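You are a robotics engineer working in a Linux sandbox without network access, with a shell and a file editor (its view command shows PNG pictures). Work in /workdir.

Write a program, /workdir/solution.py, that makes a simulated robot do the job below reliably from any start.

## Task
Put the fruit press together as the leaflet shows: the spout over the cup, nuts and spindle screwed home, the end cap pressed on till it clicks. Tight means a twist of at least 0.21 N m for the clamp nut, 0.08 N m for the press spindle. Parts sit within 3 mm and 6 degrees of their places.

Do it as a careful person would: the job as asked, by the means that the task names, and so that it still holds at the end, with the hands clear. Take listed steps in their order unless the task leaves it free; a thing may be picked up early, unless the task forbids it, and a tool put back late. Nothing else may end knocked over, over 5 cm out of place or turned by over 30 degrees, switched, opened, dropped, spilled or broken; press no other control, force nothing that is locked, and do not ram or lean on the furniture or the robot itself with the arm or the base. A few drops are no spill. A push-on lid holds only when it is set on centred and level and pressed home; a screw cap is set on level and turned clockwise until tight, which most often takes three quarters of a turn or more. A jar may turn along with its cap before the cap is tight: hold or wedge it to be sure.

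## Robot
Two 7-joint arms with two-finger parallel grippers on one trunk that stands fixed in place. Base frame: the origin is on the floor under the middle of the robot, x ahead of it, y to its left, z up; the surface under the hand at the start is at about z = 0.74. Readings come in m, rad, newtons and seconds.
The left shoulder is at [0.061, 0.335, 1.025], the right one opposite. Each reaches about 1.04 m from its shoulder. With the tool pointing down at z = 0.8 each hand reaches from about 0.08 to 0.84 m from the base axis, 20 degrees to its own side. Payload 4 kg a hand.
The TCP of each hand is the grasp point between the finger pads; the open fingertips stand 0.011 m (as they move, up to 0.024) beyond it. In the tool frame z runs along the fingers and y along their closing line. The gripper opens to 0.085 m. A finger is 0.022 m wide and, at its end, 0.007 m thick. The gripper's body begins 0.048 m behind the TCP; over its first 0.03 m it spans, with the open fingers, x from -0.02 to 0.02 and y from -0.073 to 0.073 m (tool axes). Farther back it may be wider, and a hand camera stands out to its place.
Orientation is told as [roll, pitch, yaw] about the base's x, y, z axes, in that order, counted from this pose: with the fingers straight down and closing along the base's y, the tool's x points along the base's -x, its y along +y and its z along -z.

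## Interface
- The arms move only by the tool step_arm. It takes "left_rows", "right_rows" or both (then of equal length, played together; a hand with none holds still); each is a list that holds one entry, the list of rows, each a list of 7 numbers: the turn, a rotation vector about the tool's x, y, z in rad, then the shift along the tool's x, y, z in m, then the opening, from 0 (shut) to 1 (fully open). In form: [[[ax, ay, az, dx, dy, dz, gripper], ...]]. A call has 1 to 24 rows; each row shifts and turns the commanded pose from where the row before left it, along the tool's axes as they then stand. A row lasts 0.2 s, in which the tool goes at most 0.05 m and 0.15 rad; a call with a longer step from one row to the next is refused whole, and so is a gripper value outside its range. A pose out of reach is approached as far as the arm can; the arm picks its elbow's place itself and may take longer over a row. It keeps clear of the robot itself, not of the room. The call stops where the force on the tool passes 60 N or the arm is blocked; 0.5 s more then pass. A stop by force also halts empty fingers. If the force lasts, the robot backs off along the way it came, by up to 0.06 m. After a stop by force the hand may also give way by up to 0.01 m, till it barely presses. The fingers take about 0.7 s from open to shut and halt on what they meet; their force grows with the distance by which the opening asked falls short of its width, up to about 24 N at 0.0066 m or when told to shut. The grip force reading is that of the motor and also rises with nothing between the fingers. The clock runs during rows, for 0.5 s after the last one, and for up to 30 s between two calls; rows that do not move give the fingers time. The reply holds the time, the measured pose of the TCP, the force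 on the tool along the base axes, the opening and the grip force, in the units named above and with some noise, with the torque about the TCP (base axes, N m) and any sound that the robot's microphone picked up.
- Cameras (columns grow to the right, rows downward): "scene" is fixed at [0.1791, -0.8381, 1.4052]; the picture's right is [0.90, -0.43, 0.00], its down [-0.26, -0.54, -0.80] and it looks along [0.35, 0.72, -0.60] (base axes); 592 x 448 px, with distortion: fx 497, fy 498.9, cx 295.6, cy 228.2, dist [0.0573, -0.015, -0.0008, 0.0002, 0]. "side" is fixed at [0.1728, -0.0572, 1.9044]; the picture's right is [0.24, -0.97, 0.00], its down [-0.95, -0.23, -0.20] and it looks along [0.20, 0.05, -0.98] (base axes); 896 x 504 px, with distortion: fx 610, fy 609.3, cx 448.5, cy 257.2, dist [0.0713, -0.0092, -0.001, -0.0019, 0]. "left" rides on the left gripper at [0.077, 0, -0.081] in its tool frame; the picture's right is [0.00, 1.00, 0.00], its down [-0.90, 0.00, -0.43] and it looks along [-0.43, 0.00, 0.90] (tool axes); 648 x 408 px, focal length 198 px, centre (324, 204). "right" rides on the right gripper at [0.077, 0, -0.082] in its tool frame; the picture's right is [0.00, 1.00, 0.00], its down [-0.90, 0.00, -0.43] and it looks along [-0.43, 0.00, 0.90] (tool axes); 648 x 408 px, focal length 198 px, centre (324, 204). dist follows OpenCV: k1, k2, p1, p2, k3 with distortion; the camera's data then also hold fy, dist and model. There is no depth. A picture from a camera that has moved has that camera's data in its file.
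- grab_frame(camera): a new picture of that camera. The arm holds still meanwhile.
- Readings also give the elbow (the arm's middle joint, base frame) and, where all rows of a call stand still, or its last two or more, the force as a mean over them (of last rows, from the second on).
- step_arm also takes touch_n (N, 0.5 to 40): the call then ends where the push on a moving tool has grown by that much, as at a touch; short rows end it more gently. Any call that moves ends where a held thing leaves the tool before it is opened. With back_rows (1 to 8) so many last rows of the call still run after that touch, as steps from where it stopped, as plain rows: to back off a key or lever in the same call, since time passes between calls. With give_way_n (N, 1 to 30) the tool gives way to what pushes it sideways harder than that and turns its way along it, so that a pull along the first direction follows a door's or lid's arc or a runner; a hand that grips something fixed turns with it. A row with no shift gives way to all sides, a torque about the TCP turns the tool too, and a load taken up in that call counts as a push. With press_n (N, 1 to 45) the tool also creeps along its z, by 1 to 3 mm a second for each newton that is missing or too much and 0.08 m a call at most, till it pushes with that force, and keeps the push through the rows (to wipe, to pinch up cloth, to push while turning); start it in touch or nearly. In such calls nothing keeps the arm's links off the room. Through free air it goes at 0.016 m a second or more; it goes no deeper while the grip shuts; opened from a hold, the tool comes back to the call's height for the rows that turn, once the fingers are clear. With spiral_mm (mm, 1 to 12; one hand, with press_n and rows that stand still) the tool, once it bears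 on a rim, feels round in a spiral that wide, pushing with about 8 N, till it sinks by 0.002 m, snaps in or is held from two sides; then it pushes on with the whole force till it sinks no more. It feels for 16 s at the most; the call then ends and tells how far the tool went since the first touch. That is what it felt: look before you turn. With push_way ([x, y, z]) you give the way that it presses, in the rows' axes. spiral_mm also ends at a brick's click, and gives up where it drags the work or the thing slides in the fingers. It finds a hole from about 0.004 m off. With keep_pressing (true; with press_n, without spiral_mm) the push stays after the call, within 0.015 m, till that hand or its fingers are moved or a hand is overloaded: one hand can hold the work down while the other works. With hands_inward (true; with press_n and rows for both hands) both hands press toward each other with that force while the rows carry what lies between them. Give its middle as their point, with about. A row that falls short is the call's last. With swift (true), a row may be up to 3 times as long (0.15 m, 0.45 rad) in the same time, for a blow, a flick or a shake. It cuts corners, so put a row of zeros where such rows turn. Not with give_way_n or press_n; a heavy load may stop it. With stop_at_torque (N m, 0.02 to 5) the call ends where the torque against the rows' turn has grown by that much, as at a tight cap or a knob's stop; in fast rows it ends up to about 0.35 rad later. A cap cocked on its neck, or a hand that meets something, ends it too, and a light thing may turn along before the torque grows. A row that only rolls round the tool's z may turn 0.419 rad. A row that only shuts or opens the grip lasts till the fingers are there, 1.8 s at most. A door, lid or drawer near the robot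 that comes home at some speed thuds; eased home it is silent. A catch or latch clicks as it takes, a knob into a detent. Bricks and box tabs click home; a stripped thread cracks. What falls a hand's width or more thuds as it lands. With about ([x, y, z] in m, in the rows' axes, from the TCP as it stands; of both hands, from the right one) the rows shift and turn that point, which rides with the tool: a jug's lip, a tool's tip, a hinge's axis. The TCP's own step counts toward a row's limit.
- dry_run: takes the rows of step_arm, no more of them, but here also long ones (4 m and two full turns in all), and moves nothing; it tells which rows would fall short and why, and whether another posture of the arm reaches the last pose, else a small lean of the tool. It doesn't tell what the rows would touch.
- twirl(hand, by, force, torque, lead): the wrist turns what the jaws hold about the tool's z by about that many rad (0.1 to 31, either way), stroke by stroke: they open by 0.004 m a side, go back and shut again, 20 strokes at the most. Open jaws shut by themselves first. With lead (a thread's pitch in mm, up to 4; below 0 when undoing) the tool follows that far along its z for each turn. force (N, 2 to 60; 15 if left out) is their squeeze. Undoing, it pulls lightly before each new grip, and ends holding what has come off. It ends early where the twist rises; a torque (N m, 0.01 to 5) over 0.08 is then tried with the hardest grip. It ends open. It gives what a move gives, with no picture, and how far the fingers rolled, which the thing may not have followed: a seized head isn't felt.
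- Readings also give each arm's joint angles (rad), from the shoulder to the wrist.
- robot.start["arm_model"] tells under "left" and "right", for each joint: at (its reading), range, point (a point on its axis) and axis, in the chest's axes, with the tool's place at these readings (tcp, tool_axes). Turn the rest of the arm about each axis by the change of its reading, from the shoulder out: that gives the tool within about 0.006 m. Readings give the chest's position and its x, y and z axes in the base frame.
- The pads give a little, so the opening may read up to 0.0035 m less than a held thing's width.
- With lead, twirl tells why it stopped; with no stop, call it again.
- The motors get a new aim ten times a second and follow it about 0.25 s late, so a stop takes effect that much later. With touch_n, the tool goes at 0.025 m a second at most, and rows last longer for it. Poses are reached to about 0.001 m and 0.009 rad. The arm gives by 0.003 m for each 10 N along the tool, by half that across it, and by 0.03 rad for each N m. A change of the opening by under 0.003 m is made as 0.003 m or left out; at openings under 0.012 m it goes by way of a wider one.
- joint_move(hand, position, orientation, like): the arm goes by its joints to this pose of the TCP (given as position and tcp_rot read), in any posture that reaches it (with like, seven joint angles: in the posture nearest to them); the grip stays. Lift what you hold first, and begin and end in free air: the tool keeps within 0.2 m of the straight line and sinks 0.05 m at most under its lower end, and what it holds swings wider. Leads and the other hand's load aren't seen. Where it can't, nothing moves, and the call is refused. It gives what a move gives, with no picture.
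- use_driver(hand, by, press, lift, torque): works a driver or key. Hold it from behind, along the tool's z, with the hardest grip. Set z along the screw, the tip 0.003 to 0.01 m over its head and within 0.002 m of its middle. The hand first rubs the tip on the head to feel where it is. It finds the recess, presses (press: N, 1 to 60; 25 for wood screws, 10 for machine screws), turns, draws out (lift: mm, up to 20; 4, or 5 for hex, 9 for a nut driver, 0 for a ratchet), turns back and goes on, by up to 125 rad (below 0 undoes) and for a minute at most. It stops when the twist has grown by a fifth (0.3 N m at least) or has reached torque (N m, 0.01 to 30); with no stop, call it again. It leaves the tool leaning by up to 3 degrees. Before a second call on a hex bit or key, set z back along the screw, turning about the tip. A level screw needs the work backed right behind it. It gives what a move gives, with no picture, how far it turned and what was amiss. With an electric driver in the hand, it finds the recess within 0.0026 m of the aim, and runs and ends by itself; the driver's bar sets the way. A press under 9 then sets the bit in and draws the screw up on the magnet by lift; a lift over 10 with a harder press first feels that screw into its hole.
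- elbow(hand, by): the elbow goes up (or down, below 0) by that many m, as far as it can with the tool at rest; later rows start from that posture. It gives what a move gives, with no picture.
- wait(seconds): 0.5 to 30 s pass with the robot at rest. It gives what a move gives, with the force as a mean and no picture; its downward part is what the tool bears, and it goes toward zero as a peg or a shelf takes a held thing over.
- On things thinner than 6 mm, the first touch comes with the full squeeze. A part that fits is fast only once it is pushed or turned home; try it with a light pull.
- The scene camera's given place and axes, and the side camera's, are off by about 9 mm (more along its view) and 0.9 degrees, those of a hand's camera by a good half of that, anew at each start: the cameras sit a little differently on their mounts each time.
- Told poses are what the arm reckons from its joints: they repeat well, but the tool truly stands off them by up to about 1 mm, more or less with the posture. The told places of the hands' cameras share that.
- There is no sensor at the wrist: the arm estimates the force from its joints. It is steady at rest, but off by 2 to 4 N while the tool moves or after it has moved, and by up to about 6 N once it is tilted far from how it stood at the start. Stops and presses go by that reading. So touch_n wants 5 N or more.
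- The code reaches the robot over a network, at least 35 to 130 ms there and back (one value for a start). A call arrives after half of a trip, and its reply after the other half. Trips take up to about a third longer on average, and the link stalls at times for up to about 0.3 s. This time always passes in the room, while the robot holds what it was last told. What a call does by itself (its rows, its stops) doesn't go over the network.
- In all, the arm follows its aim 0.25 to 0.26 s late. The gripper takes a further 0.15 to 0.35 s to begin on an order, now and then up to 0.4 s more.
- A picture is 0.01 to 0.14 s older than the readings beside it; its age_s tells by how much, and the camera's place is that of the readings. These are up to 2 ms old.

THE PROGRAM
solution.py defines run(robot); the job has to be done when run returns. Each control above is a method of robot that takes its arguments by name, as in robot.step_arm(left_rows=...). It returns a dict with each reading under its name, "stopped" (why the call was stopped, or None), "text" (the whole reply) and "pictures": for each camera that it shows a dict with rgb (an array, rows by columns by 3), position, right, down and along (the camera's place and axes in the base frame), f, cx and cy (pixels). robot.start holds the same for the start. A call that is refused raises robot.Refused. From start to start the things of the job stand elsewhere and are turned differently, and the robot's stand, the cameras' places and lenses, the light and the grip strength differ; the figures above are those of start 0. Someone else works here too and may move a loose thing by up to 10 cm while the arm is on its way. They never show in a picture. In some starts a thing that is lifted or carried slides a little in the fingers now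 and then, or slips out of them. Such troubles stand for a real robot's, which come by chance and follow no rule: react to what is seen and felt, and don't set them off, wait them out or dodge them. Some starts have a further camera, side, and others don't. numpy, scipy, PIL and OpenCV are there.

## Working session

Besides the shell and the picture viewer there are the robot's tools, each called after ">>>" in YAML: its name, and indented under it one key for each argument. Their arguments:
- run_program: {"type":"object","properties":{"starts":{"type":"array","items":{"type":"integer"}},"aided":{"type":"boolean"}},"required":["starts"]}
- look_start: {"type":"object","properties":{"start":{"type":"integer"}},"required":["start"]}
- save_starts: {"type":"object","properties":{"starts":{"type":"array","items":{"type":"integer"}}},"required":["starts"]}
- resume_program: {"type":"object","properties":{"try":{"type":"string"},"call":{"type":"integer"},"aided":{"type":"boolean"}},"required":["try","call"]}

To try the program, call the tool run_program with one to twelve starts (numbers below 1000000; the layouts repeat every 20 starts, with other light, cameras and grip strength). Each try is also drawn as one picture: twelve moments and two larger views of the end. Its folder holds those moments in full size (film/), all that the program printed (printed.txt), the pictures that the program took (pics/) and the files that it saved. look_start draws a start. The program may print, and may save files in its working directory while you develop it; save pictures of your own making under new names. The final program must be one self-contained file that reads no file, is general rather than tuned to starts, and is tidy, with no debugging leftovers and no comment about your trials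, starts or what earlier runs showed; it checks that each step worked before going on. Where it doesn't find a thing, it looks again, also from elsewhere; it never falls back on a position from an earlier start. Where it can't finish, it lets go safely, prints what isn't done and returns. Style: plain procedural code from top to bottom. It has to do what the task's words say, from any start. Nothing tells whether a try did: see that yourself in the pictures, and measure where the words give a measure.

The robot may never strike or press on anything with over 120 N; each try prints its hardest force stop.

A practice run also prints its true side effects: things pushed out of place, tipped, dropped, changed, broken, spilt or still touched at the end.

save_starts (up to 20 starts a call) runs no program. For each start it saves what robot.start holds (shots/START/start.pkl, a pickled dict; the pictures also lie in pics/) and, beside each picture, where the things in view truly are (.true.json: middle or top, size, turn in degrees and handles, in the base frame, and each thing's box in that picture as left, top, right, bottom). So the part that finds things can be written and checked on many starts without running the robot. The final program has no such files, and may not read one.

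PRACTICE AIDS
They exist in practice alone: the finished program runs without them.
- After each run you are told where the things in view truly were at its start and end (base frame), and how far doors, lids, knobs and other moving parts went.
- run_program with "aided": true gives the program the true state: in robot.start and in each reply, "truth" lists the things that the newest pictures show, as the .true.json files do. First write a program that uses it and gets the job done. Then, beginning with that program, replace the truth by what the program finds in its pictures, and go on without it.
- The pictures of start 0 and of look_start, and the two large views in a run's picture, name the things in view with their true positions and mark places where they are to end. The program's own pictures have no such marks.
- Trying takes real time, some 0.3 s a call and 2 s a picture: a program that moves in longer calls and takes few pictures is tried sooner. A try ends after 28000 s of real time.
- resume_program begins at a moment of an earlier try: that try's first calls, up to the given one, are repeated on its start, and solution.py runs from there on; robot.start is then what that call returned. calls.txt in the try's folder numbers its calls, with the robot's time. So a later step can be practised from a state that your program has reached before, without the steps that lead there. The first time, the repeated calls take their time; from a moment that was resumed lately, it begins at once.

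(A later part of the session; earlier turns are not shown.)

```bash
cd /workdir && cat src/40_shapes.py
```

```text
# ---------------------------------------------------------------- what the parts look like

def turned(*corners, at=(0, 0, 0), lobes=(0, 0.0)):
    """A round body from the (radius, height) corners of its section, listed anticlockwise."""
    section = np.array(corners, float)
    solid = np.zeros((int(section[:, 1].max() * 4) + 6, int(section[:, 0].max() * 4) + 6), np.uint8)
    cv2.fillPoly(solid, [(section * 4 + [0, 1]).astype(np.int32)], 1)
    return Record(section=section, solid=cv2.erode(solid, np.ones((5, 5))) > 0, at=np.array(at, float), lobes=lobes)


def block(low, high):
    return Record(section=None, low=np.array(low, float), high=np.array(high, float), at=np.zeros(3))


def buried(shape, points):
    """Which of these points, in millimetres in the part's frame, lie well inside it."""
    found = np.zeros(points.shape[:-1], bool)
    for body in shape.bodies:
        p = points - body.at
        if body.section is None:
            found |= np.all((p > body.low + 0.5) & (p < body.high - 0.5), -1)
        else:
            rows, columns = body.solid.shape
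            found |= body.solid[(p[..., 2] * 4 + 1).clip(0, rows - 1).astype(int),
                                (np.hypot(p[..., 0], p[..., 1]) * 4).clip(0, columns - 1).astype(int)]
    return found


def ring_points(body, radius, height, count):
    angle = np.arange(count) * 2 * PI / count
    lobes, depth = body.lobes

    def at(angle):
        return heading(angle) * (radius * (1 + depth * np.cos(lobes * angle)))[:, None] + UP * height + body.at

    return at(angle), unit(at(angle + 0.01) - at(angle - 0.01))


def shape_of(*bodies):
    """Collect the sharp edges of these bodies, their rounded flanks and a cloud of points on their skin."""
    edges, flanks, skin = [], [np.zeros((0, 7))], []
    for body in bodies:
        if body.section is None:
            (x0, y0, z0), (x1, y1, z1) = body.low + body.at, body.high + body.at
            for z in (z0, z1):
                edges.append(path_points(np.array([(x0, y0, z), (x1, y0, z), (x1, y1, z), (x0, y1, z), (x0, y0, z)]), 6))
            skin.append(np.stack(np.meshgrid(np.linspace(x0, x1, int(x1 - x0) // 4 + 2),
                                             np.linspace(y0, y1, int(y1 - y0) // 4 + 2), [z0, z1]), -1).reshape(-1, 3))
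            continue
        for a, b in zip(body.section, np.roll(body.section, -1, 0)):
            if a[0] > 0 and (len(body.section) > 2 or a[0] < b[0]):
                edges.append(ring_points(body, *a, 6 * int(np.clip(a[0] / 3 + 0.5, 1, 10))))
            spots = np.vstack([a, path_points([a, b], 3)[0]])
            skin += [ring_points(body, r, h, int(r * 1.6) + 1)[0] for r, h in spots]
            if b[1] - a[1] > 3 and a[0] > 0:
                flanks.append([(*body.at, r, h, *unit(b - a)) for r, h in spots[1:]])
    shape = Record(bodies=bodies, points=np.vstack([e[0] for e in edges]), along=np.vstack([e[1] for e in edges]),
                   flanks=np.vstack(flanks), skin=np.vstack(skin) * MM)
    shape.radius, shape.height = norm(shape.skin[:, :2]).max(), shape.skin[:, 2].max()
    shape.topples_at = np.arctan2(norm(shape.skin[shape.skin[:, 2] < MM, :2]).max(), shape.skin[:, 2].mean())
    return shape


def outline(shape, eye):
    """The edge points that an eye sees, and the way the edge runs at each; all in the part's frame."""
    eye = eye / MM
    centre, (radius, height, outward, upward) = shape.flanks[:, :3], shape.flanks[:, 3:].T
    to_eye = eye - centre
    cosine = (radius + outward / upward * (to_eye[:, 2] - height)) / (norm(to_eye[:, :2]) + 1e-6)
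    points, along = [shape.points], [shape.along]
    for side in (1, -1):
        way = heading(np.arctan2(to_eye[:, 1], to_eye[:, 0]) + side * np.arccos(cosine.clip(-1, 1)))
        points.append((centre + way * radius[:, None] + UP * height[:, None])[abs(cosine) < 1])
        along.append((way * outward[:, None] + UP * upward[:, None])[abs(cosine) < 1])
    points, along = np.vstack(points), np.vstack(along)
    sight = unit(eye - points)
    steps = np.cumsum(np.linspace(0.8, 2.4, 20 + int(shape.radius / MM + shape.height / MM / 2)))
    seen = ~buried(shape, points[:, None] + steps[:, None] * sight[:, None]).any(1)
    seen &= norm(np.cross(sight, along)) > 0.25
    return points[seen] * MM, along[seen]


def post(x):
    return turned((0, 15), (14.8, 15), (11.2, 95), (4, 95), (4, 194), (3, 195), (0, 195), at=(x, 0, 0))


def hole(radius, height, x=0, lobes=(0, 0.0)):
    return turned((radius, height), (radius + 0.01, height), at=(x, 0, 0), lobes=lobes)


def tube(radius, height):
    return turned((6, 0), (radius, 0), (radius, height), (6, height), (4.4, height - 1.6), (4.4, 1.6))


SHAPES = {
    "board": shape_of(block((-139.4, -139.4, 0), (139.4, 139.4, 10))),
    "base": shape_of(block((-104.6, -124.6, 0), (104.6, 64.6, 13)), post(82), post(-82),
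                     turned((0, 15), (40, 15), (40, 53), (37.5, 55), (0, 55)),
                     turned((23.5, 15), (28, 15), (25.7, 18), at=(0, -93, 0))),
    "cup": shape_of(turned((0, 0), (22, 0), (26, 36), (23.4, 36), (19.5, 4), (0, 4))),
    "tray": shape_of(turned((41, 0), (46, 0), (46, 8), (56, 8), (56, 28), (53, 28), (53, 12), (0, 12), (0, 7), (41, 7)),
                     block((-11, -84, 8.5), (11, -54, 20.5))),
    "basket": shape_of(turned((39.25, 0), (42, 0), (42, 55), (39.25, 55))),
    "strainer": shape_of(turned((0, 0), (38, 0), (38, 4.3), (7, 4.3), (7, 18), (4.75, 20), (0, 20))),
    "plunger": shape_of(turned((0, 0), (37.5, 0), (37.5, 8), (13, 8), (13, 68.5), (11, 70), (0, 70))),
    "sleeve": shape_of(tube(11, 60)),
    "yoke": shape_of(block((-98, -17, 0), (98, 17, 15.3)), hole(4.3, 16, -82), hole(7.3, 16), hole(4.3, 16, 82)),
    "washer": shape_of(tube(12, 8)),
    "nut": shape_of(turned((3.9, 0), (9, 0), (9, 6), (15.5, 6), (15.5, 18.6), (3.9, 19))),
    "spindle": shape_of(turned((0, 0), (4.5, 0), (4.5, 12), (6, 12), (6, 35), (14, 35), (14, 51), (5.7, 51),
                               (5.7, 63), (3, 63), (3, 73), (0, 73))),
    "wheel": shape_of(turned((0, 0), (27.7, 0), (27.7, 11.7), (0, 11.7), lobes=(6, -0.025)), hole(6, 12, 0, (6, 0.06))),
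    "cap": shape_of(turned((0, 0), (9, 0), (9, 13.4), (5, 18), (0, 18))),
    "stand": shape_of(turned((7.25, 0), (18, 0), (18, 36), (7.25, 36))),
    "peg": shape_of(turned((0, 0), (3.5, 0), (3.5, 12), (0, 12))),
}

KEYED = ("board", "base", "yoke", "tray")  # all other things are round, so their turn doesn't matter
# The tilts, in degrees, at which a round thing may come to rest after a fall.
TUMBLES = {"cup": (96, 180), "basket": (90,), "plunger": (112,), "sleeve": (90,), "washer": (90,),
           "nut": (43, 90, 180), "spindle": (75, 90), "cap": (90, 180)}

FIXTURES = [("stand", (39, -25, 10)), ("peg", (39, 45, 10)), ("peg", (39, 105, 10))]  # on the board for the small parts

# In the order of search: the least score, the least and greatest lightness, and the ranges of warmth and greenness.
LOOKS = {
    "board": (0.25, 0.6, 1.0, (0.15, 0.5), (-0.05, 0.1)),
    "base": (0.35, 0.3, 0.8, (-0.5, 0.1), (0.1, 0.5)),
    "yoke": (0.45, 0.3, 0.8, (-0.5, 0.1), (0.1, 0.5)),
    "wheel": (0.40, 0.3, 0.8, (0.4, 2.0), (-0.8, -0.15)),
    "plunger": (0.38, 0.8, 1.3, (-0.12, 0.18), (-0.06, 0.06)),
    "strainer": (0.34, 0.6, 1.1, (-0.15, 0.12), (-0.07, 0.05)),
    "basket": (0.35, 0.35, 1.0, (-0.15, 0.55), (-0.08, 0.1)),
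    "tray": (0.22, 0.45, 1.1, (-0.15, 0.2), (-0.07, 0.07)),
    "cup": (0.38, 0.55, 1.0, (-0.02, 0.32), (-0.05, 0.1)),
    "washer": (0.25, 0.3, 1.1, (0.24, 1.5), (0.04, 0.4)),
    "nut": (0.26, 0.0, 0.63, (-0.15, 0.45), (-0.08, 0.1)),
    "cap": (0.33, 0.0, 0.58, (-0.15, 1.0), (-0.08, 0.22)),
    "sleeve": (0.34, 0.45, 1.1, (-0.15, 0.55), (-0.06, 0.1)),
    "spindle": (0.20, 0.45, 1.1, (-0.15, 0.33), (-0.06, 0.08)),
}


# ---------------------------------------------------------------- fitting a part to pictures

def part_at(kind, p, axes):
    return Record(kind=kind, shape=SHAPES[kind], p=np.array(p, float), R=np.array(axes), score=0.0)


def middle_of(part):
    return part.p + part.R[:, 2] * part.shape.height / 2


def skin_of(part):
    return part.p + part.shape.skin @ part.R.T


def tilt_of(part):
    return np.arccos(np.clip(part.R[2, 2], -1, 1))


def on_side(part):
    return abs(tilt_of(part) - PI / 2) < 0.5


def carried(frame, part):
    """Where a part is in the room, given its place in the frame of a tool or of another part."""
    return part_at(part.kind, frame.p + frame.R @ part.p, frame.R @ part.R)


def relative(frame, part):
    return part_at(part.kind, (part.p - frame.p) @ frame.R, frame.R.T @ part.R)


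def hides(part, eye, points):
    """Which of these points the part hides from the eye."""
    points, eye = (points - part.p) @ part.R, (eye - part.p) @ part.R
    sight, shape = unit(eye - points), part.shape
    box = np.array([[-shape.radius, -shape.radius, 0], [shape.radius, shape.radius, shape.height]])
    ends = (box[:, None] - points) / np.where(abs(sight) < 1e-6, 1e-6, sight)
    first, last = ends.min(0).max(1).clip(MM), ends.max(0).min(1)
    found = last > first
    steps = np.linspace(first[found], last[found], 12 + int(shape.height / MM / 1.5), axis=1)
    found[found] = buried(shape, (points[found, None] + steps[..., None] * sight[found, None]) / MM).any(1)
    return found


def edges_in(view, part, blockers=()):
    """The part's edge points that show in this picture, and the way the edge runs at each."""
    points, along = outline(part.shape, (view.c - part.p) @ part.R)
    points, along = part.p + points @ part.R.T, along @ part.R.T
    seen = shown(view, points)
    for other in (*view.blockers, *blockers):
        seen[seen] = ~hides(other, view.c, points[seen])
    return points[seen], along[seen]


def fit(part, views, free, reach=3 * MM, edges_of=edges_in):
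    """Move a copy of the part till its edges lie on those in the pictures, and score the match from 0 to 1.

    free gives the freedom of shift along and turn about each axis: 0 holds it, 1 leaves it loose."""
    part, notches = part_at(part.kind, part.p, part.R), np.linspace(-3, 3, 31)
    loose = np.array(free) * np.repeat([0.01, 0.3], 3)
    for blur in (reach, reach / 3):
        middle, rates, offsets, strengths = middle_of(part), [], [], []
        for view in views:
            points, along = edges_of(view, part)
            if len(points) > 5:
                at, across = picture_normals(view, points, along)
                rate = np.sum((project(view, points[:, None] + 0.0001 * np.eye(3)) - at[:, None])
                              * across[:, None], 2) / 0.0001
                offset = np.maximum(blur * norm(rate), 0.9)[:, None] * notches
                found = sample(view.edges, at[:, None] + offset[..., None] * across[:, None])
                rates.append(np.hstack([rate, np.cross(points - middle, rate)]) * loose)
                offsets.append(offset)
                strengths.append(np.sum(found * doubled(across)[:, None], 2))
        if not rates:
            return part
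        rates, offsets, strengths = np.vstack(rates), np.vstack(offsets), np.vstack(strengths)
        pull, step = strengths.clip(0) ** 2, np.zeros(6)
        for share in np.linspace(1, 0.3, 10):
            width = np.maximum(share * offsets[:, -1:] / 3, 0.7)
            weights = pull * np.exp(-0.5 * ((offsets - (rates @ step)[:, None]) / width) ** 2)
            aim = np.sum(weights * offsets, 1) / (weights.sum(1) + 1e-9)
            trust = weights.max(1)[:, None]
            step = np.linalg.solve(rates.T @ (trust * rates) + 3 * np.eye(6), (trust * rates).T @ aim)
        moved = turn(step[3:] * loose[3:])
        part.p, part.R = middle + step[:3] * loose[:3] + moved @ (part.p - middle), moved @ part.R
    nearby = np.exp(-0.5 * ((offsets - (rates @ step)[:, None]) / 0.5) ** 2) + 1e-9
    part.score = np.sum(np.sum(nearby * strengths, 1) / nearby.sum(1)) / (len(rates) + 10)
    return part
```

```bash
cd /workdir && cat src/60_plan.py
```

```text
# ---------------------------------------------------------------- keeping clear

def press_parts(base):
    return [base] + [carried(base, part) for part in S.mounted]


def obstacles(*ignored):
    """The highest known point over each small cell of the table."""
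    things = S.boards + S.fixtures + S.loose + [S.base] + [carried(S.base, part) for part in S.mounted if part.kind not in ignored]
    points = np.vstack([skin_of(thing) for thing in things if thing not in ignored] + [S.leaflet] + S.bumps)
    points = points[np.argsort(-points[:, 2])]
    return points[np.unique(np.round(points[:, :2] / 0.003) @ [10000, 1], return_index=True)[1]]


def rise_needed(at, boxes, points):
    """How far these boxes, borne by a tool at this pose, must rise to be above everything; below 0 if they are."""
    corners = at.p + corners_of(boxes).reshape(-1, 3) @ at.R.T
    rise = (floor_under(corners) - corners[:, 2]).max()
    low, high = corners.min(0) + (rise + 1e-4) * UP, corners.max(0) + UP
    local = (points[np.all((points > low) & (points < high), 1)] - at.p) @ at.R
    upward = np.where(abs(at.R[2]) < 1e-6, 1e-6, at.R[2])
    for box in boxes:
        ends = (local - box[:, None]) / upward
        enter, leave = ends.min(0).max(1), ends.max(0).min(1)
        rise = leave[leave > enter].max(initial=rise)
    return rise


def room_beside(at, widths, points):
    """The gap, up to 12 mm, that the hand keeps to all sides on its way down to this pose; None if it hits."""
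    boxes, room = np.vstack([hand_boxes(width) for width in widths]), None
    for gap in np.array([0, 1.5, 3, 5, 8, 12]) * MM:
        raised = shifted(at, UP * gap * np.sin(norm(at.lean)))
        if rise_needed(raised, boxes + gap * np.array([[-1, -1, 0], [1, 1, 0]]), points) > 0:
            break
        room = gap
    return room


def safe_height(hand, at, points, gap=0.012):
    """The least height at which the hand, in this attitude, and what it holds clear everything by the gap."""
    boxes = np.vstack([hand_boxes(S.jaw[hand]), hand_boxes(jaw_width(hand))[:2]])
    if S.held:
        skin = skin_of(S.held)
        boxes = np.vstack([boxes, [[skin.min(0), skin.max(0)]]])
    return at.p[2] + rise_needed(at, boxes + gap * np.array([[-1], [1]]), points)


def travel(hand, goal):
    """Go to this pose on a low path over all that is in the way, rising and sinking straight at its ends."""
    start, points = S.aim[hand], obstacles()
    path = [start] + line(start, goal, 0.025)
    heights = np.array([safe_height(hand, at, points) for at in path])
    if norm((goal.p - start.p)[:2]) > 0.12:
        # A loose thing may have been moved since it was seen, so pass over the tallest one wherever it may be.
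        tallest = max([middle_of(part)[2] + part.shape.height / 2 for part in S.loose], default=S.table) - S.table
        heights = np.maximum(heights, [safe_height(hand, at, points[:0]) + tallest - BOARD_THICKNESS for at in path])
    if not S.held:
        heights = np.maximum(heights, [at.p[2] for at in path])
    heights = np.max([heights, np.append(heights[1:], goal.p[2]), np.append(start.p[2], heights[:-1])], 0)
    heights = np.minimum(np.maximum.accumulate(heights), np.maximum.accumulate(heights[::-1])[::-1])
    go(hand, *[at_height(at, height) for at, height in zip(path, heights)], goal)


def wrist_offset(hand, at):
    return at.p - WRIST_TO_TCP * at.R[:, 2] - SHOULDER[hand]


def wrist_angles(hand, at):
    """The bend of the wrist and the angle of the last joint at this pose, with the elbow up."""
    offset = wrist_offset(hand, at)
    along = unit(offset)
    cosine = np.clip((norm(offset) ** 2 + FOREARM ** 2 - UPPER_ARM ** 2) / (2 * norm(offset) * FOREARM), -1, 1)
    forearm = (along * cosine - unit(UP - along * along[2]) * np.sqrt(1 - cosine ** 2)) @ turn(at.lean)
    outward = np.arctan2(offset[1], offset[0])
    outward += wrap(np.arctan2(forearm[1], forearm[0]) - outward, PI)
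    return np.arccos(-forearm[2]), outward + SIDE[hand] * PI - at.yaw


def unwound(hand, at):
    """The same pose with its yaw counted so that the last joint is in its range."""
    twist = wrist_angles(hand, at)[1]
    return pose(at.p, at.yaw + twist - wrap(twist), at.lean)


def strain(hand, at, above):
    """A cost for how awkward this pose is for the arm, which also has to get so far above it."""
    nearest, farthest = sorted(norm(wrist_offset(hand, shifted(at, UP * height))) for height in (0, above))
    bend, twist = wrist_angles(hand, at)
    if nearest < LEAST_REACH or farthest > MOST_REACH or bend > 1.9 or abs(twist) > 2.8:
        return np.inf
    tried = sum(cost for by, other, cost in S.failed
                if by == hand and norm(at.p - other.p) < 0.03 and norm(at.R - other.R).max() < 0.5)
    return (6 * norm(at.lean) ** 2 + 0.1 * twist ** 2 + 4 * max(0, 0.4 - bend) + tried
            + 30 * max(0, farthest - MOST_REACH + 0.045) + 30 * max(0, LEAST_REACH + 0.07 - nearest))


def viewpoint(hand, at):
    """The nearest pose to this one that is clear of everything and well in reach."""
    points = obstacles()
    for _ in range(30):
        at = at_height(at, max(at.p[2], safe_height(hand, at, points, 0.014)))
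        offset = wrist_offset(hand, at)
        excess = norm(offset) - np.clip(norm(offset), LEAST_REACH + 0.03, MOST_REACH - 0.015)
        if abs(excess) < MM:
            break
        at = shifted(at, -excess * unit(offset * [1, 1, 0]))
    return at


# ---------------------------------------------------------------- choosing a grip

# In millimetres: the grip's distance from the axis, its height, how far the fingertips go past it, the width there.
# Further grips only serve to get a thing out of a tight place.
GRIPS = {
    "cup": [(0, 30, 14, 51)],
    "tray": [(54, 22, 7.5, 4)],
    "basket": [(39.8, 48, 10, 4.5)],
    "strainer": [(0, 14, 4, 14)],
    "plunger": [(0, 58, 10, 26)],
    "sleeve": [(0, 45, 8, 22)],
    "yoke": [(0, 8, 6, 34)],
    "washer": [(0, 4, 2.7, 24)],
    "nut": [(0, 12.5, 7.5, 31)],
    "spindle": [(0, 43, 6, 28), (0, 19, 6, 12), (0, 64, 6, 11)],
    "wheel": [(0, 6, 4, 55)],
    "cap": [(0, 8, 4, 18)],
}


def tool_for(hand, part, held):
    """The tool pose at which a part, lying so in the tool's frame, is at this place in the room."""
    axes = part.R @ held.R.T
    return unwound(hand, pose_from(part.p - axes @ held.p, axes, 0))


def grip_on(kind, number, wall, roll, pitch, shallow=0, aside=0):
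    """A way to hold a part: turned about its axis by roll and tipped about the closing line by pitch."""
    radius, height, depth, width = np.array(GRIPS[kind][number]) * MM
    tool = Record(R=spin(roll) @ turn([0, pitch, 0]) @ TOOL_DOWN)
    tool.p = spin(roll) @ [0, wall * radius, height] + tool.R @ [aside, 0, depth - shallow - tip_reach(width)]
    return Record(held=relative(tool, part_at(kind, [0, 0, 0], np.eye(3))), roll=roll, pitch=pitch, width=width,
                  number=number, style=(number, wall, pitch, shallow, aside, roll * (kind in KEYED)),
                  cost=4 * shallow / depth + 8 * (shallow >= depth) + (abs(aside) / 0.006) ** 0.5 + abs(pitch) + 3 * number)


def grips_for(part, cramped):
    """All grips worth weighing; in a cramped place also slanting ones. A part that leans far is taken with the closing line level."""
    kind, hinge, tilt = part.kind, lean_of(part.R[:, 2]) @ part.R, tilt_of(part)
    first = 0 if kind in KEYED else np.arctan2(hinge[1], hinge[0]) - PI / 2
    stride = 12 if kind == "yoke" or np.sin(tilt) > 0.43 else 2 if cramped or tilt > 2 else 1
    for number, (radius, _, depth, _) in enumerate(GRIPS[kind][:None if on_side(part) else 1]):
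        for wall, roll in itertools.product((1, -1) if radius else (1,), first + np.arange(0, 24, stride) * PI / 12):
            if kind == "tray" and (wall * np.cos(roll) < -0.75 or abs(wrap(roll, PI / 3)) > 0.01):
                continue  # the spout, or one of the lugs inside the wall, is there
            if cramped or tilt > 2 or (tilt > 0.3 and abs(np.sin(roll - first)) < 0.01):
                ways = itertools.product(np.arange(-11, 12) * PI / 12, (0, 2, 4, 6), (0, -4, 4, -7, 7))
            elif kind == "yoke":
                ways = itertools.product((0, -0.3, 0.3), (0, 4), (0, -25, 25))
            else:
                ways = [(0, 0, 0), (0, 2, 0), (0, 6, 0)] + [(pitch, shallow, 0) for pitch in (-0.3, 0.3) for shallow in (0, 3)]
            across = part.R[2] @ heading(roll)
            for pitch, shallow, aside in ways:
                if shallow < depth + 1.5 * abs(np.sin(pitch)) and across * np.sin(pitch) + part.R[2, 2] * np.cos(pitch) > 0.6:
                    yield grip_on(kind, number, wall, roll, pitch, shallow * MM, aside * MM)


def cheapest(options, finish):
    """The best of these options; finish() adds the costs that are slow to work out, given what would be too much."""
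    best = Record(cost=np.inf)
    for option in sorted(options, key=lambda option: option.cost):
        if option.cost >= best.cost:
            break
        option.cost += finish(option, best.cost - option.cost)
        best = option if option.cost < best.cost else best
    return best


def crowding(at, widths, points):
    room = room_beside(at, widths, points)
    return np.inf if room is None else 6 / (room / MM + 1.5) - 6 / 13.5


def placings(goal, grip):
    """The ways in which a part in this grip may be turned at this goal, and by how much it is tipped in each.

    On the table a part may be let go tipped, if it falls back on its foot from there."""
    part, kind = goal.part, goal.part.kind
    if kind in KEYED and goal.seat:
        return [(part_at(kind, part.p, part.R @ spin(yaw)), 0) for yaw in ((0, PI) if kind == "yoke" else (0,))]
    most = 0 if goal.seat or kind in KEYED or on_side(part) else 0.62 * part.shape.topples_at
    stride, ways = 12 if on_side(part) else 1 if goal.seat else 2, []
    for tip in {0, np.clip(grip.pitch, -most, most)}:
        tipped = turn([0, -tip, 0]) @ spin(-grip.roll * (kind not in KEYED))
        foot = part.p - UP * (part.shape.skin @ tipped[2]).min()
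        ways += [(part_at(kind, foot, part.R @ spin(k * PI / 12) @ tipped), abs(tip)) for k in range(0, 24, stride)]
    return ways


def best_place(hand, grip, goals, points):
    """The best of these goals for a part in this grip, and the tool's pose there."""
    def finish(option, limit):
        drop = 0
        if not option.seat:
            drop = max(0, rise_needed(option.at, hand_boxes(grip.width), points[:0]) + 0.0005)
            option.at = shifted(option.at, UP * drop)
            if drop > 0.006 or room_at(skin_of(carried(option.at, grip.held))[::9], points).min() < 0.006:
                return np.inf
        return 600 * drop + crowding(option.at, [grip.width + 0.012], points)

    options = []
    for goal in goals:
        for place, tip in placings(goal, grip):
            at = tool_for(hand, place, grip.held)
            options.append(Record(seat=goal.seat, part=goal.part, at=at, above=goal.above,
                                  cost=goal.cost + 1.5 * tip + strain(hand, at, goal.above)))
    return cheapest(options, finish)


def room_at(spots, points):
    """How far each spot is from any thing, from a board's edge and from the rim of the table's known part."""
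    hull = cv2.convexHull(np.vstack([footprint(thing) for thing in S.boards + [S.base]]))
    rims = [board.p + board.shape.points * MM @ board.R.T for board in S.boards]
    taken = cKDTree(np.vstack(rims + [skin_of(S.base), points[points[:, 2] > floor_under(points) + 0.003]])[:, :2])
    return np.minimum(taken.query(spots[:, :2])[0], [cv2.pointPolygonTest(hull, spot, True) for spot in spots[:, :2]])


def free_spots(radius, points):
    """Well spread level places among the things on the table, each with the room that it leaves round this radius."""
    spots = np.mgrid[[slice(low, high, 0.015) for low, high in TABLE_PATCH.T] + [slice(0, 1)]].reshape(3, -1).T
    spots[:, 2] = floor_under(spots)
    rooms, chosen = np.minimum(room_at(spots, points) - radius, 0.04), []
    for n in np.argsort(-rooms, kind="stable")[:np.sum(rooms > min(0.008, 0.04 - radius))]:
        if all(norm(spots[n] - spot) > 0.05 for _, spot in chosen):
            chosen.append((rooms[n], spots[n]))
    return chosen


def stopovers(part, giver, takers, points):
    """Goals on the table where one hand can leave the part for another: upright, or else lying a handier way."""
    def ease(hand, spot):
        at = pose(spot + 0.05 * UP, 0)
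        return strain(hand, pose(at.p, wrist_angles(hand, at)[1]), 0.06)

    upright, lying = [], []
    for room, spot in free_spots(max(part.shape.radius, part.shape.height / 2), points):
        taker = min(takers, key=lambda hand: ease(hand, spot))
        cost = 8 + 60 * (0.04 - room) + 3 * norm(spot - part.p) + ease(giver, spot) + ease(taker, spot)
        if part.kind != "spindle" and tilt_of(part) < 2.3:
            upright.append(Record(part=part_at(part.kind, spot, np.eye(3)), seat=None, above=0.04, cost=cost))
        if tilt_of(part) > 1.2:
            axis = spin(-SIDE[taker] * 0.9) @ unit((SHOULDER[taker] - spot) * [1, 1, 0])
            axes = np.stack([-UP, np.cross(UP, axis), axis], 1)
            place = part_at(part.kind, spot - axis * part.shape.height / 2 + UP * part.shape.radius, axes)
            lying.append(Record(part=place, seat=None, above=0.04, cost=cost + 12))
    return [goal for goals in (upright, lying) for goal in sorted(goals, key=lambda goal: goal.cost)[:6]]


def plan_move(part, seats):
    """Choose the hand, the grip and the goal for this part: one of the seats, or else a stopover on the table."""
    def finish(move, limit):
        grip, hand = move.grip, move.hand
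        slanted = part.kind == "spindle" or (part.kind in ("sleeve", "yoke") and tilt_of(part) < 0.1)
        goals = seats + spots[hand] if grip.number == 0 and (grip.pitch == 0 or slanted) else spots[hand]
        known = places.get((hand, grip.style))
        limit -= known.cost if known else min([goal.cost for goal in goals], default=np.inf)
        if not limit > 0:
            return np.inf
        crowd, move.opening = min((crowding(move.at, [grip.width, grip.width + extra], points) + (0.021 - extra) * 100,
                                   grip.width + extra) for extra in (0.021, 0.011))
        if crowd >= limit:
            return np.inf
        move.goal = places[hand, grip.style] = known or best_place(hand, grip, goals, points)
        return crowd + move.goal.cost

    points, plain = obstacles(part, "basket"), grip_on(part.kind, 0, 1, 0, 0)
    takers = [hand for hand in SIDE if best_place(hand, plain, seats, points).cost < np.inf]
    spots, places = {hand: stopovers(part, hand, takers or SIDE, points) for hand in SIDE}, {}
    ways = [way for way in (part, end_for_end(part)) if tilt_of(way) < 2] if part.kind in ("sleeve", "washer") else [part]
    for cramped in (False, True):
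        moves = [Record(hand=hand, part=way, grip=grip, at=tool_for(hand, way, grip.held))
                 for way in ways for grip in grips_for(way, cramped) for hand in SIDE]
        for move in moves:
            move.cost = move.grip.cost + strain(move.hand, move.at, 0.06)
        best = cheapest(moves, finish)
        if best.cost < np.inf:
            break
    return best
```

```bash
cd /workdir && cat src/70_look.py src/90_main.py
```

```text
# ---------------------------------------------------------------- looking

SURVEY = [(0.39, 0.50, 0.98, 0.6, 0), (0.40, 0.30, 0.98, 0.3, 0), (0.40, 0.10, 0.98, 0, 0), (0.44, 0.08, 1.04, 0, -0.5),
          (0.56, 0.06, 1.04, 0, 0), (0.60, 0.26, 1.04, 0.2, 0), (0.60, 0.48, 1.04, 0.4, 0), (0.56, 0.36, 1.04, PI, 0),
          (0.48, 0.16, 1.04, PI, 0), (0.46, 0.08, 1.04, PI, -0.5), (0.44, 0.12, 1.04, PI / 2, -0.3)]
TWO_SIDES = [(-0.01, 0.05), (-0.01, -0.05)]
ALL_SIDES = [(-0.01, 0.07), (-0.1, 0), (-0.01, -0.07), (0.03, 0)]
AROUND = [(-0.02, 0.1), (-0.09, 0.04), (-0.09, -0.04), (-0.02, -0.1), (0.05, 0)]


def home_of(hand):
    return pose([0.36, SIDE[hand] * 0.62, 1.08], SIDE[hand] * PI / 2)


def park(hand):
    """Take the hand up and out to its own side, and give the arm a plain posture there."""
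    home = home_of(hand)
    if norm(S.aim[hand].p - home.p) < 0.01:
        return
    if S.base:
        travel(hand, home)
    else:
        go(hand, at_height(S.aim[hand], max(home.p[2], S.aim[hand].p[2])))
    try:
        command("joint_move", hand=hand, position=home.p.tolist(), orientation=[0, 0, home.yaw],
                like=[-0.76, 0.26, 0, 1.45, 0, 1.43, 2.33])
        S.aim[hand] = measured(hand)
    except Trouble:
        pass
    go(hand, home)


def use(hand):
    """Make this the working hand, with the other one out of its way."""
    S.hand = "left" if hand == "right" else "right"
    park(S.hand)
    S.hand = hand


def look(hand):
    view = snap(hand)
    view.blockers = [carried(view, S.held)] if S.held else []
    return view


def look_round(hand, point, yaw, offsets, height=0.07):
    """Pictures of this point from so many places round it, given in the tool's x and y."""
    views = []
    for x, y in offsets:
        at = pose(point + UP * height, yaw)
        travel(hand, viewpoint(hand, unwound(hand, shifted(at, at.R @ [x, y, 0]))))
        views.append(look(hand))
    return views


def survey(hand):
    """Pictures of this hand's half of the table, from other places each time."""
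    use(hand)
    S.jaw[hand], side, views = 0.085, SIDE[hand], []
    park(hand)
    aside = 0.025 * heading(2.4 * S.surveys[hand]) * (S.surveys[hand] > 0)
    S.surveys[hand] += 1
    for x, y, z, yaw, lean in SURVEY:
        at = pose(aside + [x, 0.06 + side * y, z], side * yaw, [0, lean, 0])
        travel(hand, viewpoint(hand, at)) if S.base else go(hand, at)
        views.append(look(hand))
    park(hand)
    return views


def study_table():
    """Survey the table with both hands, calibrate their cameras, and find the boards, the leaflet and the parts."""
    seen_by = {hand: survey(hand) for hand in SIDE}
    pairs = {hand: matches(seen_by[hand]) for hand in SIDE}
    for hand in SIDE:
        calibrate(hand, seen_by[hand], pairs[hand])
    views = seen_by["left"] + seen_by["right"]
    stack = survey_stack(views, *TABLE_PATCH)
    map_table(stack)
    map_leaflet(np.vstack([triangulate(*pair) for pair in pairs["left"] + pairs["right"]]))
    S.boards = find("board", 2, views, stack, [])
    bases = find("base", 1, views, stack, [])
    if not bases:
        raise Trouble("the press base is not to be seen")
    S.base, S.fixtures = bases[0], find_fixtures(views)
    S.loose = find_all(views, stack, [step.kind for step in STEPS], [S.base])
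    return True


def search_near(hand, kind, place, seats=()):
    """Look for a thing round the place where it was last: on the table, in one of these seats, on the press's plate."""
    use(hand)
    place = np.array([*place[:2], S.table])
    yaw = unwound(hand, pose(place, S.aim[hand].yaw)).yaw
    views = look_round(hand, place, yaw, AROUND, 0.17)
    stack = survey_stack(views, place[:2] - 0.18, place[:2] + 0.18)
    if kind == "base":
        return find(kind, 1, views, stack, S.loose)
    for view in views:
        view.blockers = press_parts(S.base)
    seated = [fit(goal.part, views, [0.3, 0.3, 1, 0.3, 0.3, 0]) for goal in seats]
    return (find(kind, 1, views, stack, S.loose + [S.base])
            or [part for part in seated if part.score > LOOKS[kind][0] and right_colour(part, views)][:1]
            or find(kind, 1, views, stack, S.loose + press_parts(S.base)[1:]))


def search(kind, seats):
    """Look for a part that is not where it was: near there, then over the whole table."""
    if astray(kind):
        place = middle_of(S.lost)
        S.loose += search_near(min(SIDE, key=lambda hand: norm(place - SHOULDER[hand])), kind, place, seats)
    if not any(part.kind == kind for part in S.loose):
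        views = survey("left") + survey("right")
        wanted = [step.kind for step in STEPS[len(S.mounted):]]
        S.loose = find_all(views, survey_stack(views, *TABLE_PATCH), wanted, [S.base])
        # If it is still missing, the next close look is at the press.
        S.lost = part_at(kind, S.base.p + 0.05 * heading(2.4 * S.surveys["left"]), np.eye(3))


def in_view(part, view):
    """Whether this picture still shows the part where it is thought to be."""
    return fit(part, [view], [0.1, 0.1, 0, 0, 0, 0], 1.5 * MM).score > 0.5 * LOOKS[part.kind][0]


def track(part, views, fitting=refit):
    """Bring a loose part's place up to date from new pictures."""
    by_press = norm((part.p - S.base.p)[:2]) < 0.16
    for view in views:
        view.blockers = press_parts(S.base) if by_press else []
    found = fitting(part, views)
    if not in_view(found, views[-1]):
        S.loose.remove(part)
        S.lost = part
        raise Trouble(f"the {part.kind} is not where it was")
    part.p, part.R = found.p, found.R


def press_edges(view, base):
    """The edges of the base and the yoke, as far as the parts on the press leave them in sight."""
    parts = press_parts(base)
    edges = [edges_in(view, part, [other for other in parts if other is not part])
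             for part in parts if part.kind in ("base", "yoke")]
    return [np.vstack(half) for half in zip(*edges)]


def track_press(views):
    base = fit(S.base, views, [1, 1, 0, 0, 0, 0.2 * (len(views) > 1)], edges_of=press_edges)
    if base.score < 0.2:
        S.base_moved = True
        raise Trouble("the press is not where it was")
    S.base = base


def has_slid(view, before):
    """Whether the held part shows higher or lower in this picture than in the one before."""
    mask = np.zeros_like(view.clear)
    cv2.fillConvexPoly(mask, cv2.convexHull(project(view, skin_of(S.held)).round().astype(np.int32)), 1)
    mask = (mask & view.clear) > 0
    shifts = np.arange(-10, 26)
    agreement = [np.sum(np.roll(view.edges, shift, 0)[mask] * before.edges[mask]) for shift in shifts]
    return abs(shifts[np.argmax(agreement)]) > 1 or max(agreement) < 0.12 * np.sum(before.edges[mask] ** 2)


def track_held(hand):
    """Look how the held part sits in the fingers; it may have slid or tipped since it was taken. Returns the picture."""
    view = snap(hand)
    local = Record(**vars(view))
    local.p, local.R = np.zeros(3), np.eye(3)
    seat_camera(local, S.seat[hand])
    held, down, turns = S.held, -view.R[2], 0.1 * (S.held.kind in KEYED)
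    if not S.hold_view:
        S.held, S.hold_view = fit(held, [local], [0.3, 0.1, 0, 0, 0, turns]), local
    elif has_slid(local, S.hold_view):
        free = [0.02 + abs(down[0]), 0.02, 1, 0.1, 0.5, turns]
        ways = [part_at(held.kind, held.p + down * drop, held.R) for drop in np.arange(0, 0.013, 0.004)]
        S.held, S.hold_view = max((fit(way, [local], free) for way in ways), key=score_of), local
    view.blockers = [carried(view, S.held)]
    return view


# ---------------------------------------------------------------- the job

def leaflet_step(kind, places, entry, rest=0, pitch=0, torque=0):
    """places: where the part's foot ends, in the base's frame; entry: how far above that it meets the press;
    rest: how far above it comes to rest before it is screwed, turned or pressed home. All in millimetres."""
    return Record(kind=kind, places=np.array(places) * MM, entry=entry * MM, rest=rest * MM, pitch=pitch, torque=torque)


def on_rods(height):
    return [(82, 0, height), (-82, 0, height)]


STEPS = [
    leaflet_step("cup", [(0, -93, 15)], 3),
    leaflet_step("tray", [(0, 0, 48)], 7),
    leaflet_step("basket", [(0, 0, 60)], 16),
    leaflet_step("strainer", [(0, 0, 60)], 55),
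    leaflet_step("plunger", [(0, 0, 64)], 51),
    *[leaflet_step("sleeve", on_rods(95), 100)] * 2,
    leaflet_step("yoke", [(0, 0, 155)], 40),
    *[leaflet_step("washer", on_rods(171), 24)] * 2,
    *[leaflet_step("nut", on_rods(179), 16, rest=7.5, pitch=1.25, torque=0.33)] * 2,
    leaflet_step("spindle", [(0, 0, 136)], 35, rest=16, pitch=4, torque=0.15),
    leaflet_step("wheel", [(0, 0, 187)], 22, rest=12),
    leaflet_step("cap", [(0, 0, 199)], 10, rest=2),
]


def open_seats(step):
    """The places of this step that are still empty, as goals for a move."""
    goals = []
    for place in step.places:
        if step.kind in ("strainer", "plunger"):
            place = np.append(next(part.p[:2] for part in S.mounted if part.kind == "basket"), place[2])
        if not any(part.kind == step.kind and norm(part.p - place) < 0.02 for part in S.mounted):
            seat = part_at(step.kind, place, np.eye(3))
            goals.append(Record(seat=seat, part=carried(S.base, seat), above=step.entry + 0.015, cost=0))
    return goals


def engaged(part, step):
    """The empty seat that this part is already on its way into, if any."""
    return [goal for goal in open_seats(step) if tilt_of(part) < 0.12 and norm((part.p - goal.part.p)[:2]) < 0.0024
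            and part.p[2] < goal.part.p[2] + (step.entry + step.rest) / 2]


def choose_move(part, step):
    """Plan the next move of this part, and make sure that the arm can reach both its ends."""
    for _ in range(8):
        move = plan_move(part, engaged(part, step) or open_seats(step))
        if move.cost == np.inf:
            break
        use(move.hand)
        barred = [(move.hand, at, 20) for at, above in ((move.at, 0.06), (move.goal.at, move.goal.above))
                  if not in_reach(move.hand, shifted(at, UP * above), at)]
        if not barred:
            S.move = move
            return move
        S.failed += barred
    S.bumps, S.failed = [], []
    S.loose.remove(part)
    S.lost = part
    raise Trouble(f"no way to take the {part.kind} was found")


def attempt(step):
    """Take one part of this step a stage further. Returns True once it is mounted."""
    if not any(part.kind == step.kind for part in S.loose):
        search(step.kind, open_seats(step))
    parts = [part for part in S.loose if part.kind == step.kind]
    if not parts:
        raise Trouble(f"no {step.kind} is to be seen")
    part = max(parts, key=lambda part: part.p[2] - tilt_of(part) / 10)
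    move = choose_move(part, step)
    plain = tilt_of(part) < 0.05 and not astray(part.kind)
    views = look_round(move.hand, middle_of(part) + UP * part.shape.height / 2, move.at.yaw, TWO_SIDES if plain else ALL_SIDES)
    track(part, views, settle)
    move = choose_move(part, step)
    hand, goal = move.hand, move.goal
    under_way = engaged(part, step)
    take(move, part, views)
    if under_way:
        at = at_height(S.aim[hand], S.aim[hand].p[2] - part.p[2] + under_way[0].part.p[2])
    else:
        lift(hand)
        if not goal.seat:
            set_down(hand, goal)
            return False
        at = line_up(hand, goal)
        S.clicked = False
    if lower(hand, at, step) > (step.entry + step.rest) / 2 + 0.002:
        raise Trouble(f"the {step.kind} does not go in")
    if step.torque:
        fast = norm(at.lean) < 0.1 and screw_home(hand, at, step)
    else:
        fast = step.kind != "wheel" or turn_onto_hexagon(hand, at)
    part = let_go(hand)
    if step.kind == "cap":
        fast = press_cap(hand, part)
    if not (check_seat(hand, part, goal.seat) and fast):
        return False
    S.loose.remove(part)
    S.mounted.append(relative(S.base, part) if part.kind == "basket" else goal.seat)
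    return True


def recover():
    """Bring the working hand up and clear, and put down what it still holds."""
    hand = S.hand
    S.aim[hand] = measured(hand)
    if not S.base:
        return
    if S.move:
        S.failed += [(hand, S.move.at, 2), (hand, S.move.goal.at, 2)]
        S.move = None
    lift(hand)
    if S.held:
        check_hold(hand)
        points = obstacles()
        goal = best_place(hand, S.grip, stopovers(S.origin, hand, [hand], points), points)
        set_down(hand, goal if goal.cost < np.inf else Record(part=S.origin, at=tool_for(hand, S.origin, S.grip.held)))
    if S.base_moved:
        S.base_moved = False
        S.base = (search_near(hand, "base", S.base.p) + [S.base])[0]


def persist(name, tries, action, *arguments):
    """Repeat an action till it reports success, and recover from each trouble. Returns whether it succeeded."""
    for _ in range(tries):
        try:
            if S.troubled:
                recover()
            S.troubled, S.move = False, None
            if action(*arguments):
                return True
        except Trouble as trouble:
            print(f"{name}: {trouble}")
            S.troubled = True
    return False


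def clear_hands():
    for hand in (S.hand, *SIDE):
        park(hand)
    return True


def build():
    for step in STEPS[len(S.mounted):]:
        if not persist(step.kind, 14, attempt, step):
            break
        print(f"{step.kind}: in place")


def run(robot):
    S.robot, S.reading, S.table = robot, robot.start, 0.74
    S.aim = {hand: measured(hand) for hand in SIDE}
    S.jaw = {hand: 0.085 for hand in SIDE}
    S.seat = {hand: np.zeros(6) for hand in SIDE}
    S.surveys = {hand: 0 for hand in SIDE}
    S.boards, S.fixtures, S.loose, S.mounted, S.bumps, S.failed = [], [], [], [], [], []
    S.base = S.held = S.lost = S.move = None
    S.base_moved = S.troubled = S.clicked = False
    S.hand = "right"
    if persist("survey", 3, study_table):
        build()
    if not persist("hands", 5, clear_hands):
        print("The hands could not be taken clear.")
    if len(S.mounted) < len(STEPS):
        print("Not done:", ", ".join(step.kind for step in STEPS[len(S.mounted):]))
```

```bash
cd /workdir && cat src/80_handle.py
```

```text
# ---------------------------------------------------------------- taking and placing

def lift(hand):
    at = S.aim[hand]
    play(hand, line(at, shifted(at, 0.012 * UP), 0.006))
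    go(hand, at_height(at, max(at.p[2] + 0.015, safe_height(hand, at, obstacles()))), step=0.025, within=0.004)


def take(move, part, views):
    """Go down round the part, looking at it on the way, and shut the fingers on it."""
    hand, grip = move.hand, move.grip
    part.p, part.R = move.part.p, move.part.R
    S.jaw[hand] = move.opening
    hover = at_height(move.at, safe_height(hand, move.at, obstacles(), 0.016))
    travel(hand, hover)
    views = [view for view in views if view.hand == hand] + [look(hand)]
    track(part, views)
    at = tool_for(hand, part, grip.held)
    go(hand, at_height(at, hover.p[2]))
    short = feel_down(hand, at, 0.005)
    go(hand, S.aim[hand] if short > 0.002 else at)
    track(part, views[-1:] + [look(hand)])
    error = relative(measured(hand), part).p - grip.held.p
    if short > 0.002:
        tips = measured(hand).p + corners_of(hand_boxes(move.opening)[:2])[:, 1::2].mean(1) @ at.R.T
        S.bumps.append(tips + 0.002 * UP)
        raise Trouble(f"something is in the way of the fingers beside the {part.kind}")
    if abs(error[0]) > 0.004 or abs(error[1]) > 0.005:
        raise Trouble(f"the {part.kind} is not between the fingers")
    set_jaw(hand, grip.width - 0.006 if part.kind == "cup" else 0)
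    if abs(jaw_width(hand) + 0.001 - grip.width) > 0.0045:
        set_jaw(hand, move.opening)
        raise Trouble(f"the fingers did not shut on the {part.kind} as they should")
    S.loose.remove(part)
    S.held, S.grip, S.origin = part_at(part.kind, grip.held.p + error * [1, 0, 0.5], grip.held.R), grip, part
    S.hold_view = None
    check_hold(hand)


def check_hold(hand):
    """Make sure that the fingers still hold the part, and look at it. Returns the picture."""
    if jaw_width(hand) < max(S.jaw[hand] + 0.001, S.grip.width - 0.008):
        S.lost, S.held = carried(measured(hand), S.held), None
        raise Trouble(f"the {S.lost.kind} has slipped out of the fingers")
    return track_held(hand)


def let_go(hand):
    """Open the fingers and rise clear. Returns where the part was let go."""
    part, S.held = carried(measured(hand), S.held), None
    set_jaw(hand, max(S.grip.width + (0.005 if part.kind == "strainer" else 0.011), 0.019))
    S.loose.append(part)
    lift(hand)
    return part


def set_down(hand, goal):
    """Put the held part down on the table."""
    place = carried(goal.at, S.grip.held)
    travel(hand, shifted(tool_for(hand, place, S.held), 0.02 * UP))
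    check_hold(hand)
    at = tool_for(hand, place, S.held)
    go(hand, shifted(at, 0.012 * UP))
    if feel_down(hand, shifted(at, -0.005 * UP), 0.002) > 0.012:
        S.bumps.append(skin_of(carried(measured(hand), S.held)))
        raise Trouble(f"there is no room to set the {S.held.kind} down")
    S.lost = part = let_go(hand)
    flat = laid_flat(part, [tilt_of(goal.part)])[0]
    part.p, part.R = flat.p, flat.R


def line_up(hand, goal):
    """Bring the held part over its seat, by pictures of the part and of the press. Returns the tool's pose at the seat."""
    place = relative(S.base, carried(goal.at, S.grip.held))
    travel(hand, shifted(tool_for(hand, carried(S.base, place), S.held), goal.above * UP))
    for _ in range(3):
        track_press([check_hold(hand)])
        at = tool_for(hand, carried(S.base, place), S.held)
        hover, now = shifted(at, goal.above * UP), measured(hand)
        go(hand, hover, step=0.01, within=0.0008)
        if norm(now.p - hover.p) < 0.003 and norm(now.R - hover.R).max() < 0.03:
            break
    return at


def push(hand, force, rows, **options):
    """Press straight down with this force while these rows run."""
    return play(hand, rows, press_n=force, push_way=(-S.aim[hand].R[2]).tolist(), **options)


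def lower(hand, at, step):
    """Lower the held part onto its seat, feeling for the way in if it lands on a rim. Returns the height left."""
    beyond = 0.004
    left = feel_down(hand, shifted(at, -beyond * UP), 0.0025) - beyond
    if left > (step.entry + step.rest) / 2 + 0.002:
        push(hand, 8, [S.aim[hand]] * 3, spiral_mm=4)
        left = feel_down(hand, at_height(S.aim[hand], at.p[2] - beyond), 0.0025) - beyond
    return left


def screw_home(hand, at, step):
    """Turn the nut or spindle clockwise till it takes its torque. Returns whether it did."""
    for _ in range(6):
        reply = command("twirl", hand=hand, by=16, force=15, torque=step.torque, lead=step.pitch)
        S.aim[hand], S.jaw[hand] = measured(hand), jaw_width(hand)
        if "rose to the torque asked for" in (reply["stopped"] or ""):
            return True
        if S.aim[hand].p[2] < at.p[2] - 0.002:
            break
    return False


def turn_onto_hexagon(hand, at):
    """Turn the wheel under a light push till it drops over the spindle's hexagon."""
    for _ in range(14):
        now = S.aim[hand]
        if now.p[2] < at.p[2] + 0.008:
            feel_down(hand, at_height(now, at.p[2] - 0.004), 0.002)
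            return True
        turned_on = pose(now.p, now.yaw - 0.1, now.lean)
        push(hand, 6, [turned_on] * 3)
    return False


def press_cap(hand, cap):
    """Push the cap down with the shut fingertips till it clicks. Returns whether it did."""
    top = pose(cap.p + UP * (cap.shape.height + tip_reach(0)), S.aim[hand].yaw)
    set_jaw(hand, 0)
    go(hand, shifted(top, 0.01 * UP), step=0.01, within=0.0008)
    feel_down(hand, shifted(top, -0.006 * UP), 0.002)
    for force in (20, 32, 45):
        if not S.clicked:
            push(hand, force, [S.aim[hand]] * 6)
    if not S.clicked:
        play(hand, line(S.aim[hand], shifted(S.aim[hand], -0.003 * UP), 0.0005))
    lift(hand)
    set_jaw(hand, 0.03)
    return S.clicked


def check_seat(hand, part, seat):
    """Look whether the part sits in its place. If it does it counts as mounted, if not as loose."""
    S.loose.remove(part)
    S.mounted.append(relative(S.base, part))
    try:
        views = look_round(hand, part.p + UP * part.shape.height, S.aim[hand].yaw, TWO_SIDES, 0.06)
        track_press(views)
    finally:
        S.mounted.pop()
        S.loose.append(part)
    for view in views:
        view.blockers = press_parts(S.base)
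    place = carried(S.base, seat)
    axes = spin(yaw_of(part.R))
    found = max((fit(part_at(part.kind, place.p + UP * rise, axes), views, [0.3, 0.3, 0.3, 0.1, 0.1, 0.1 * (part.kind in KEYED)])
                 for rise in np.arange(0, max(0, part.p[2] - place.p[2]) + 0.003, 0.006)), key=score_of)
    if found.score < 0.5 * LOOKS[part.kind][0]:
        S.loose.remove(part)
        S.lost = part
        raise Trouble(f"the {part.kind} is not on the press")
    part.p, part.R = found.p, found.R
    miss = found.p - place.p
    turned_by = wrap(yaw_of(found.R) - yaw_of(place.R), PI) * (part.kind in KEYED)
    return norm(miss[:2]) < (0.003 if part.kind == "cup" else 0.0045) and abs(miss[2]) < 0.0026 and tilt_of(found) < 0.08 and abs(turned_by) < 0.08
```

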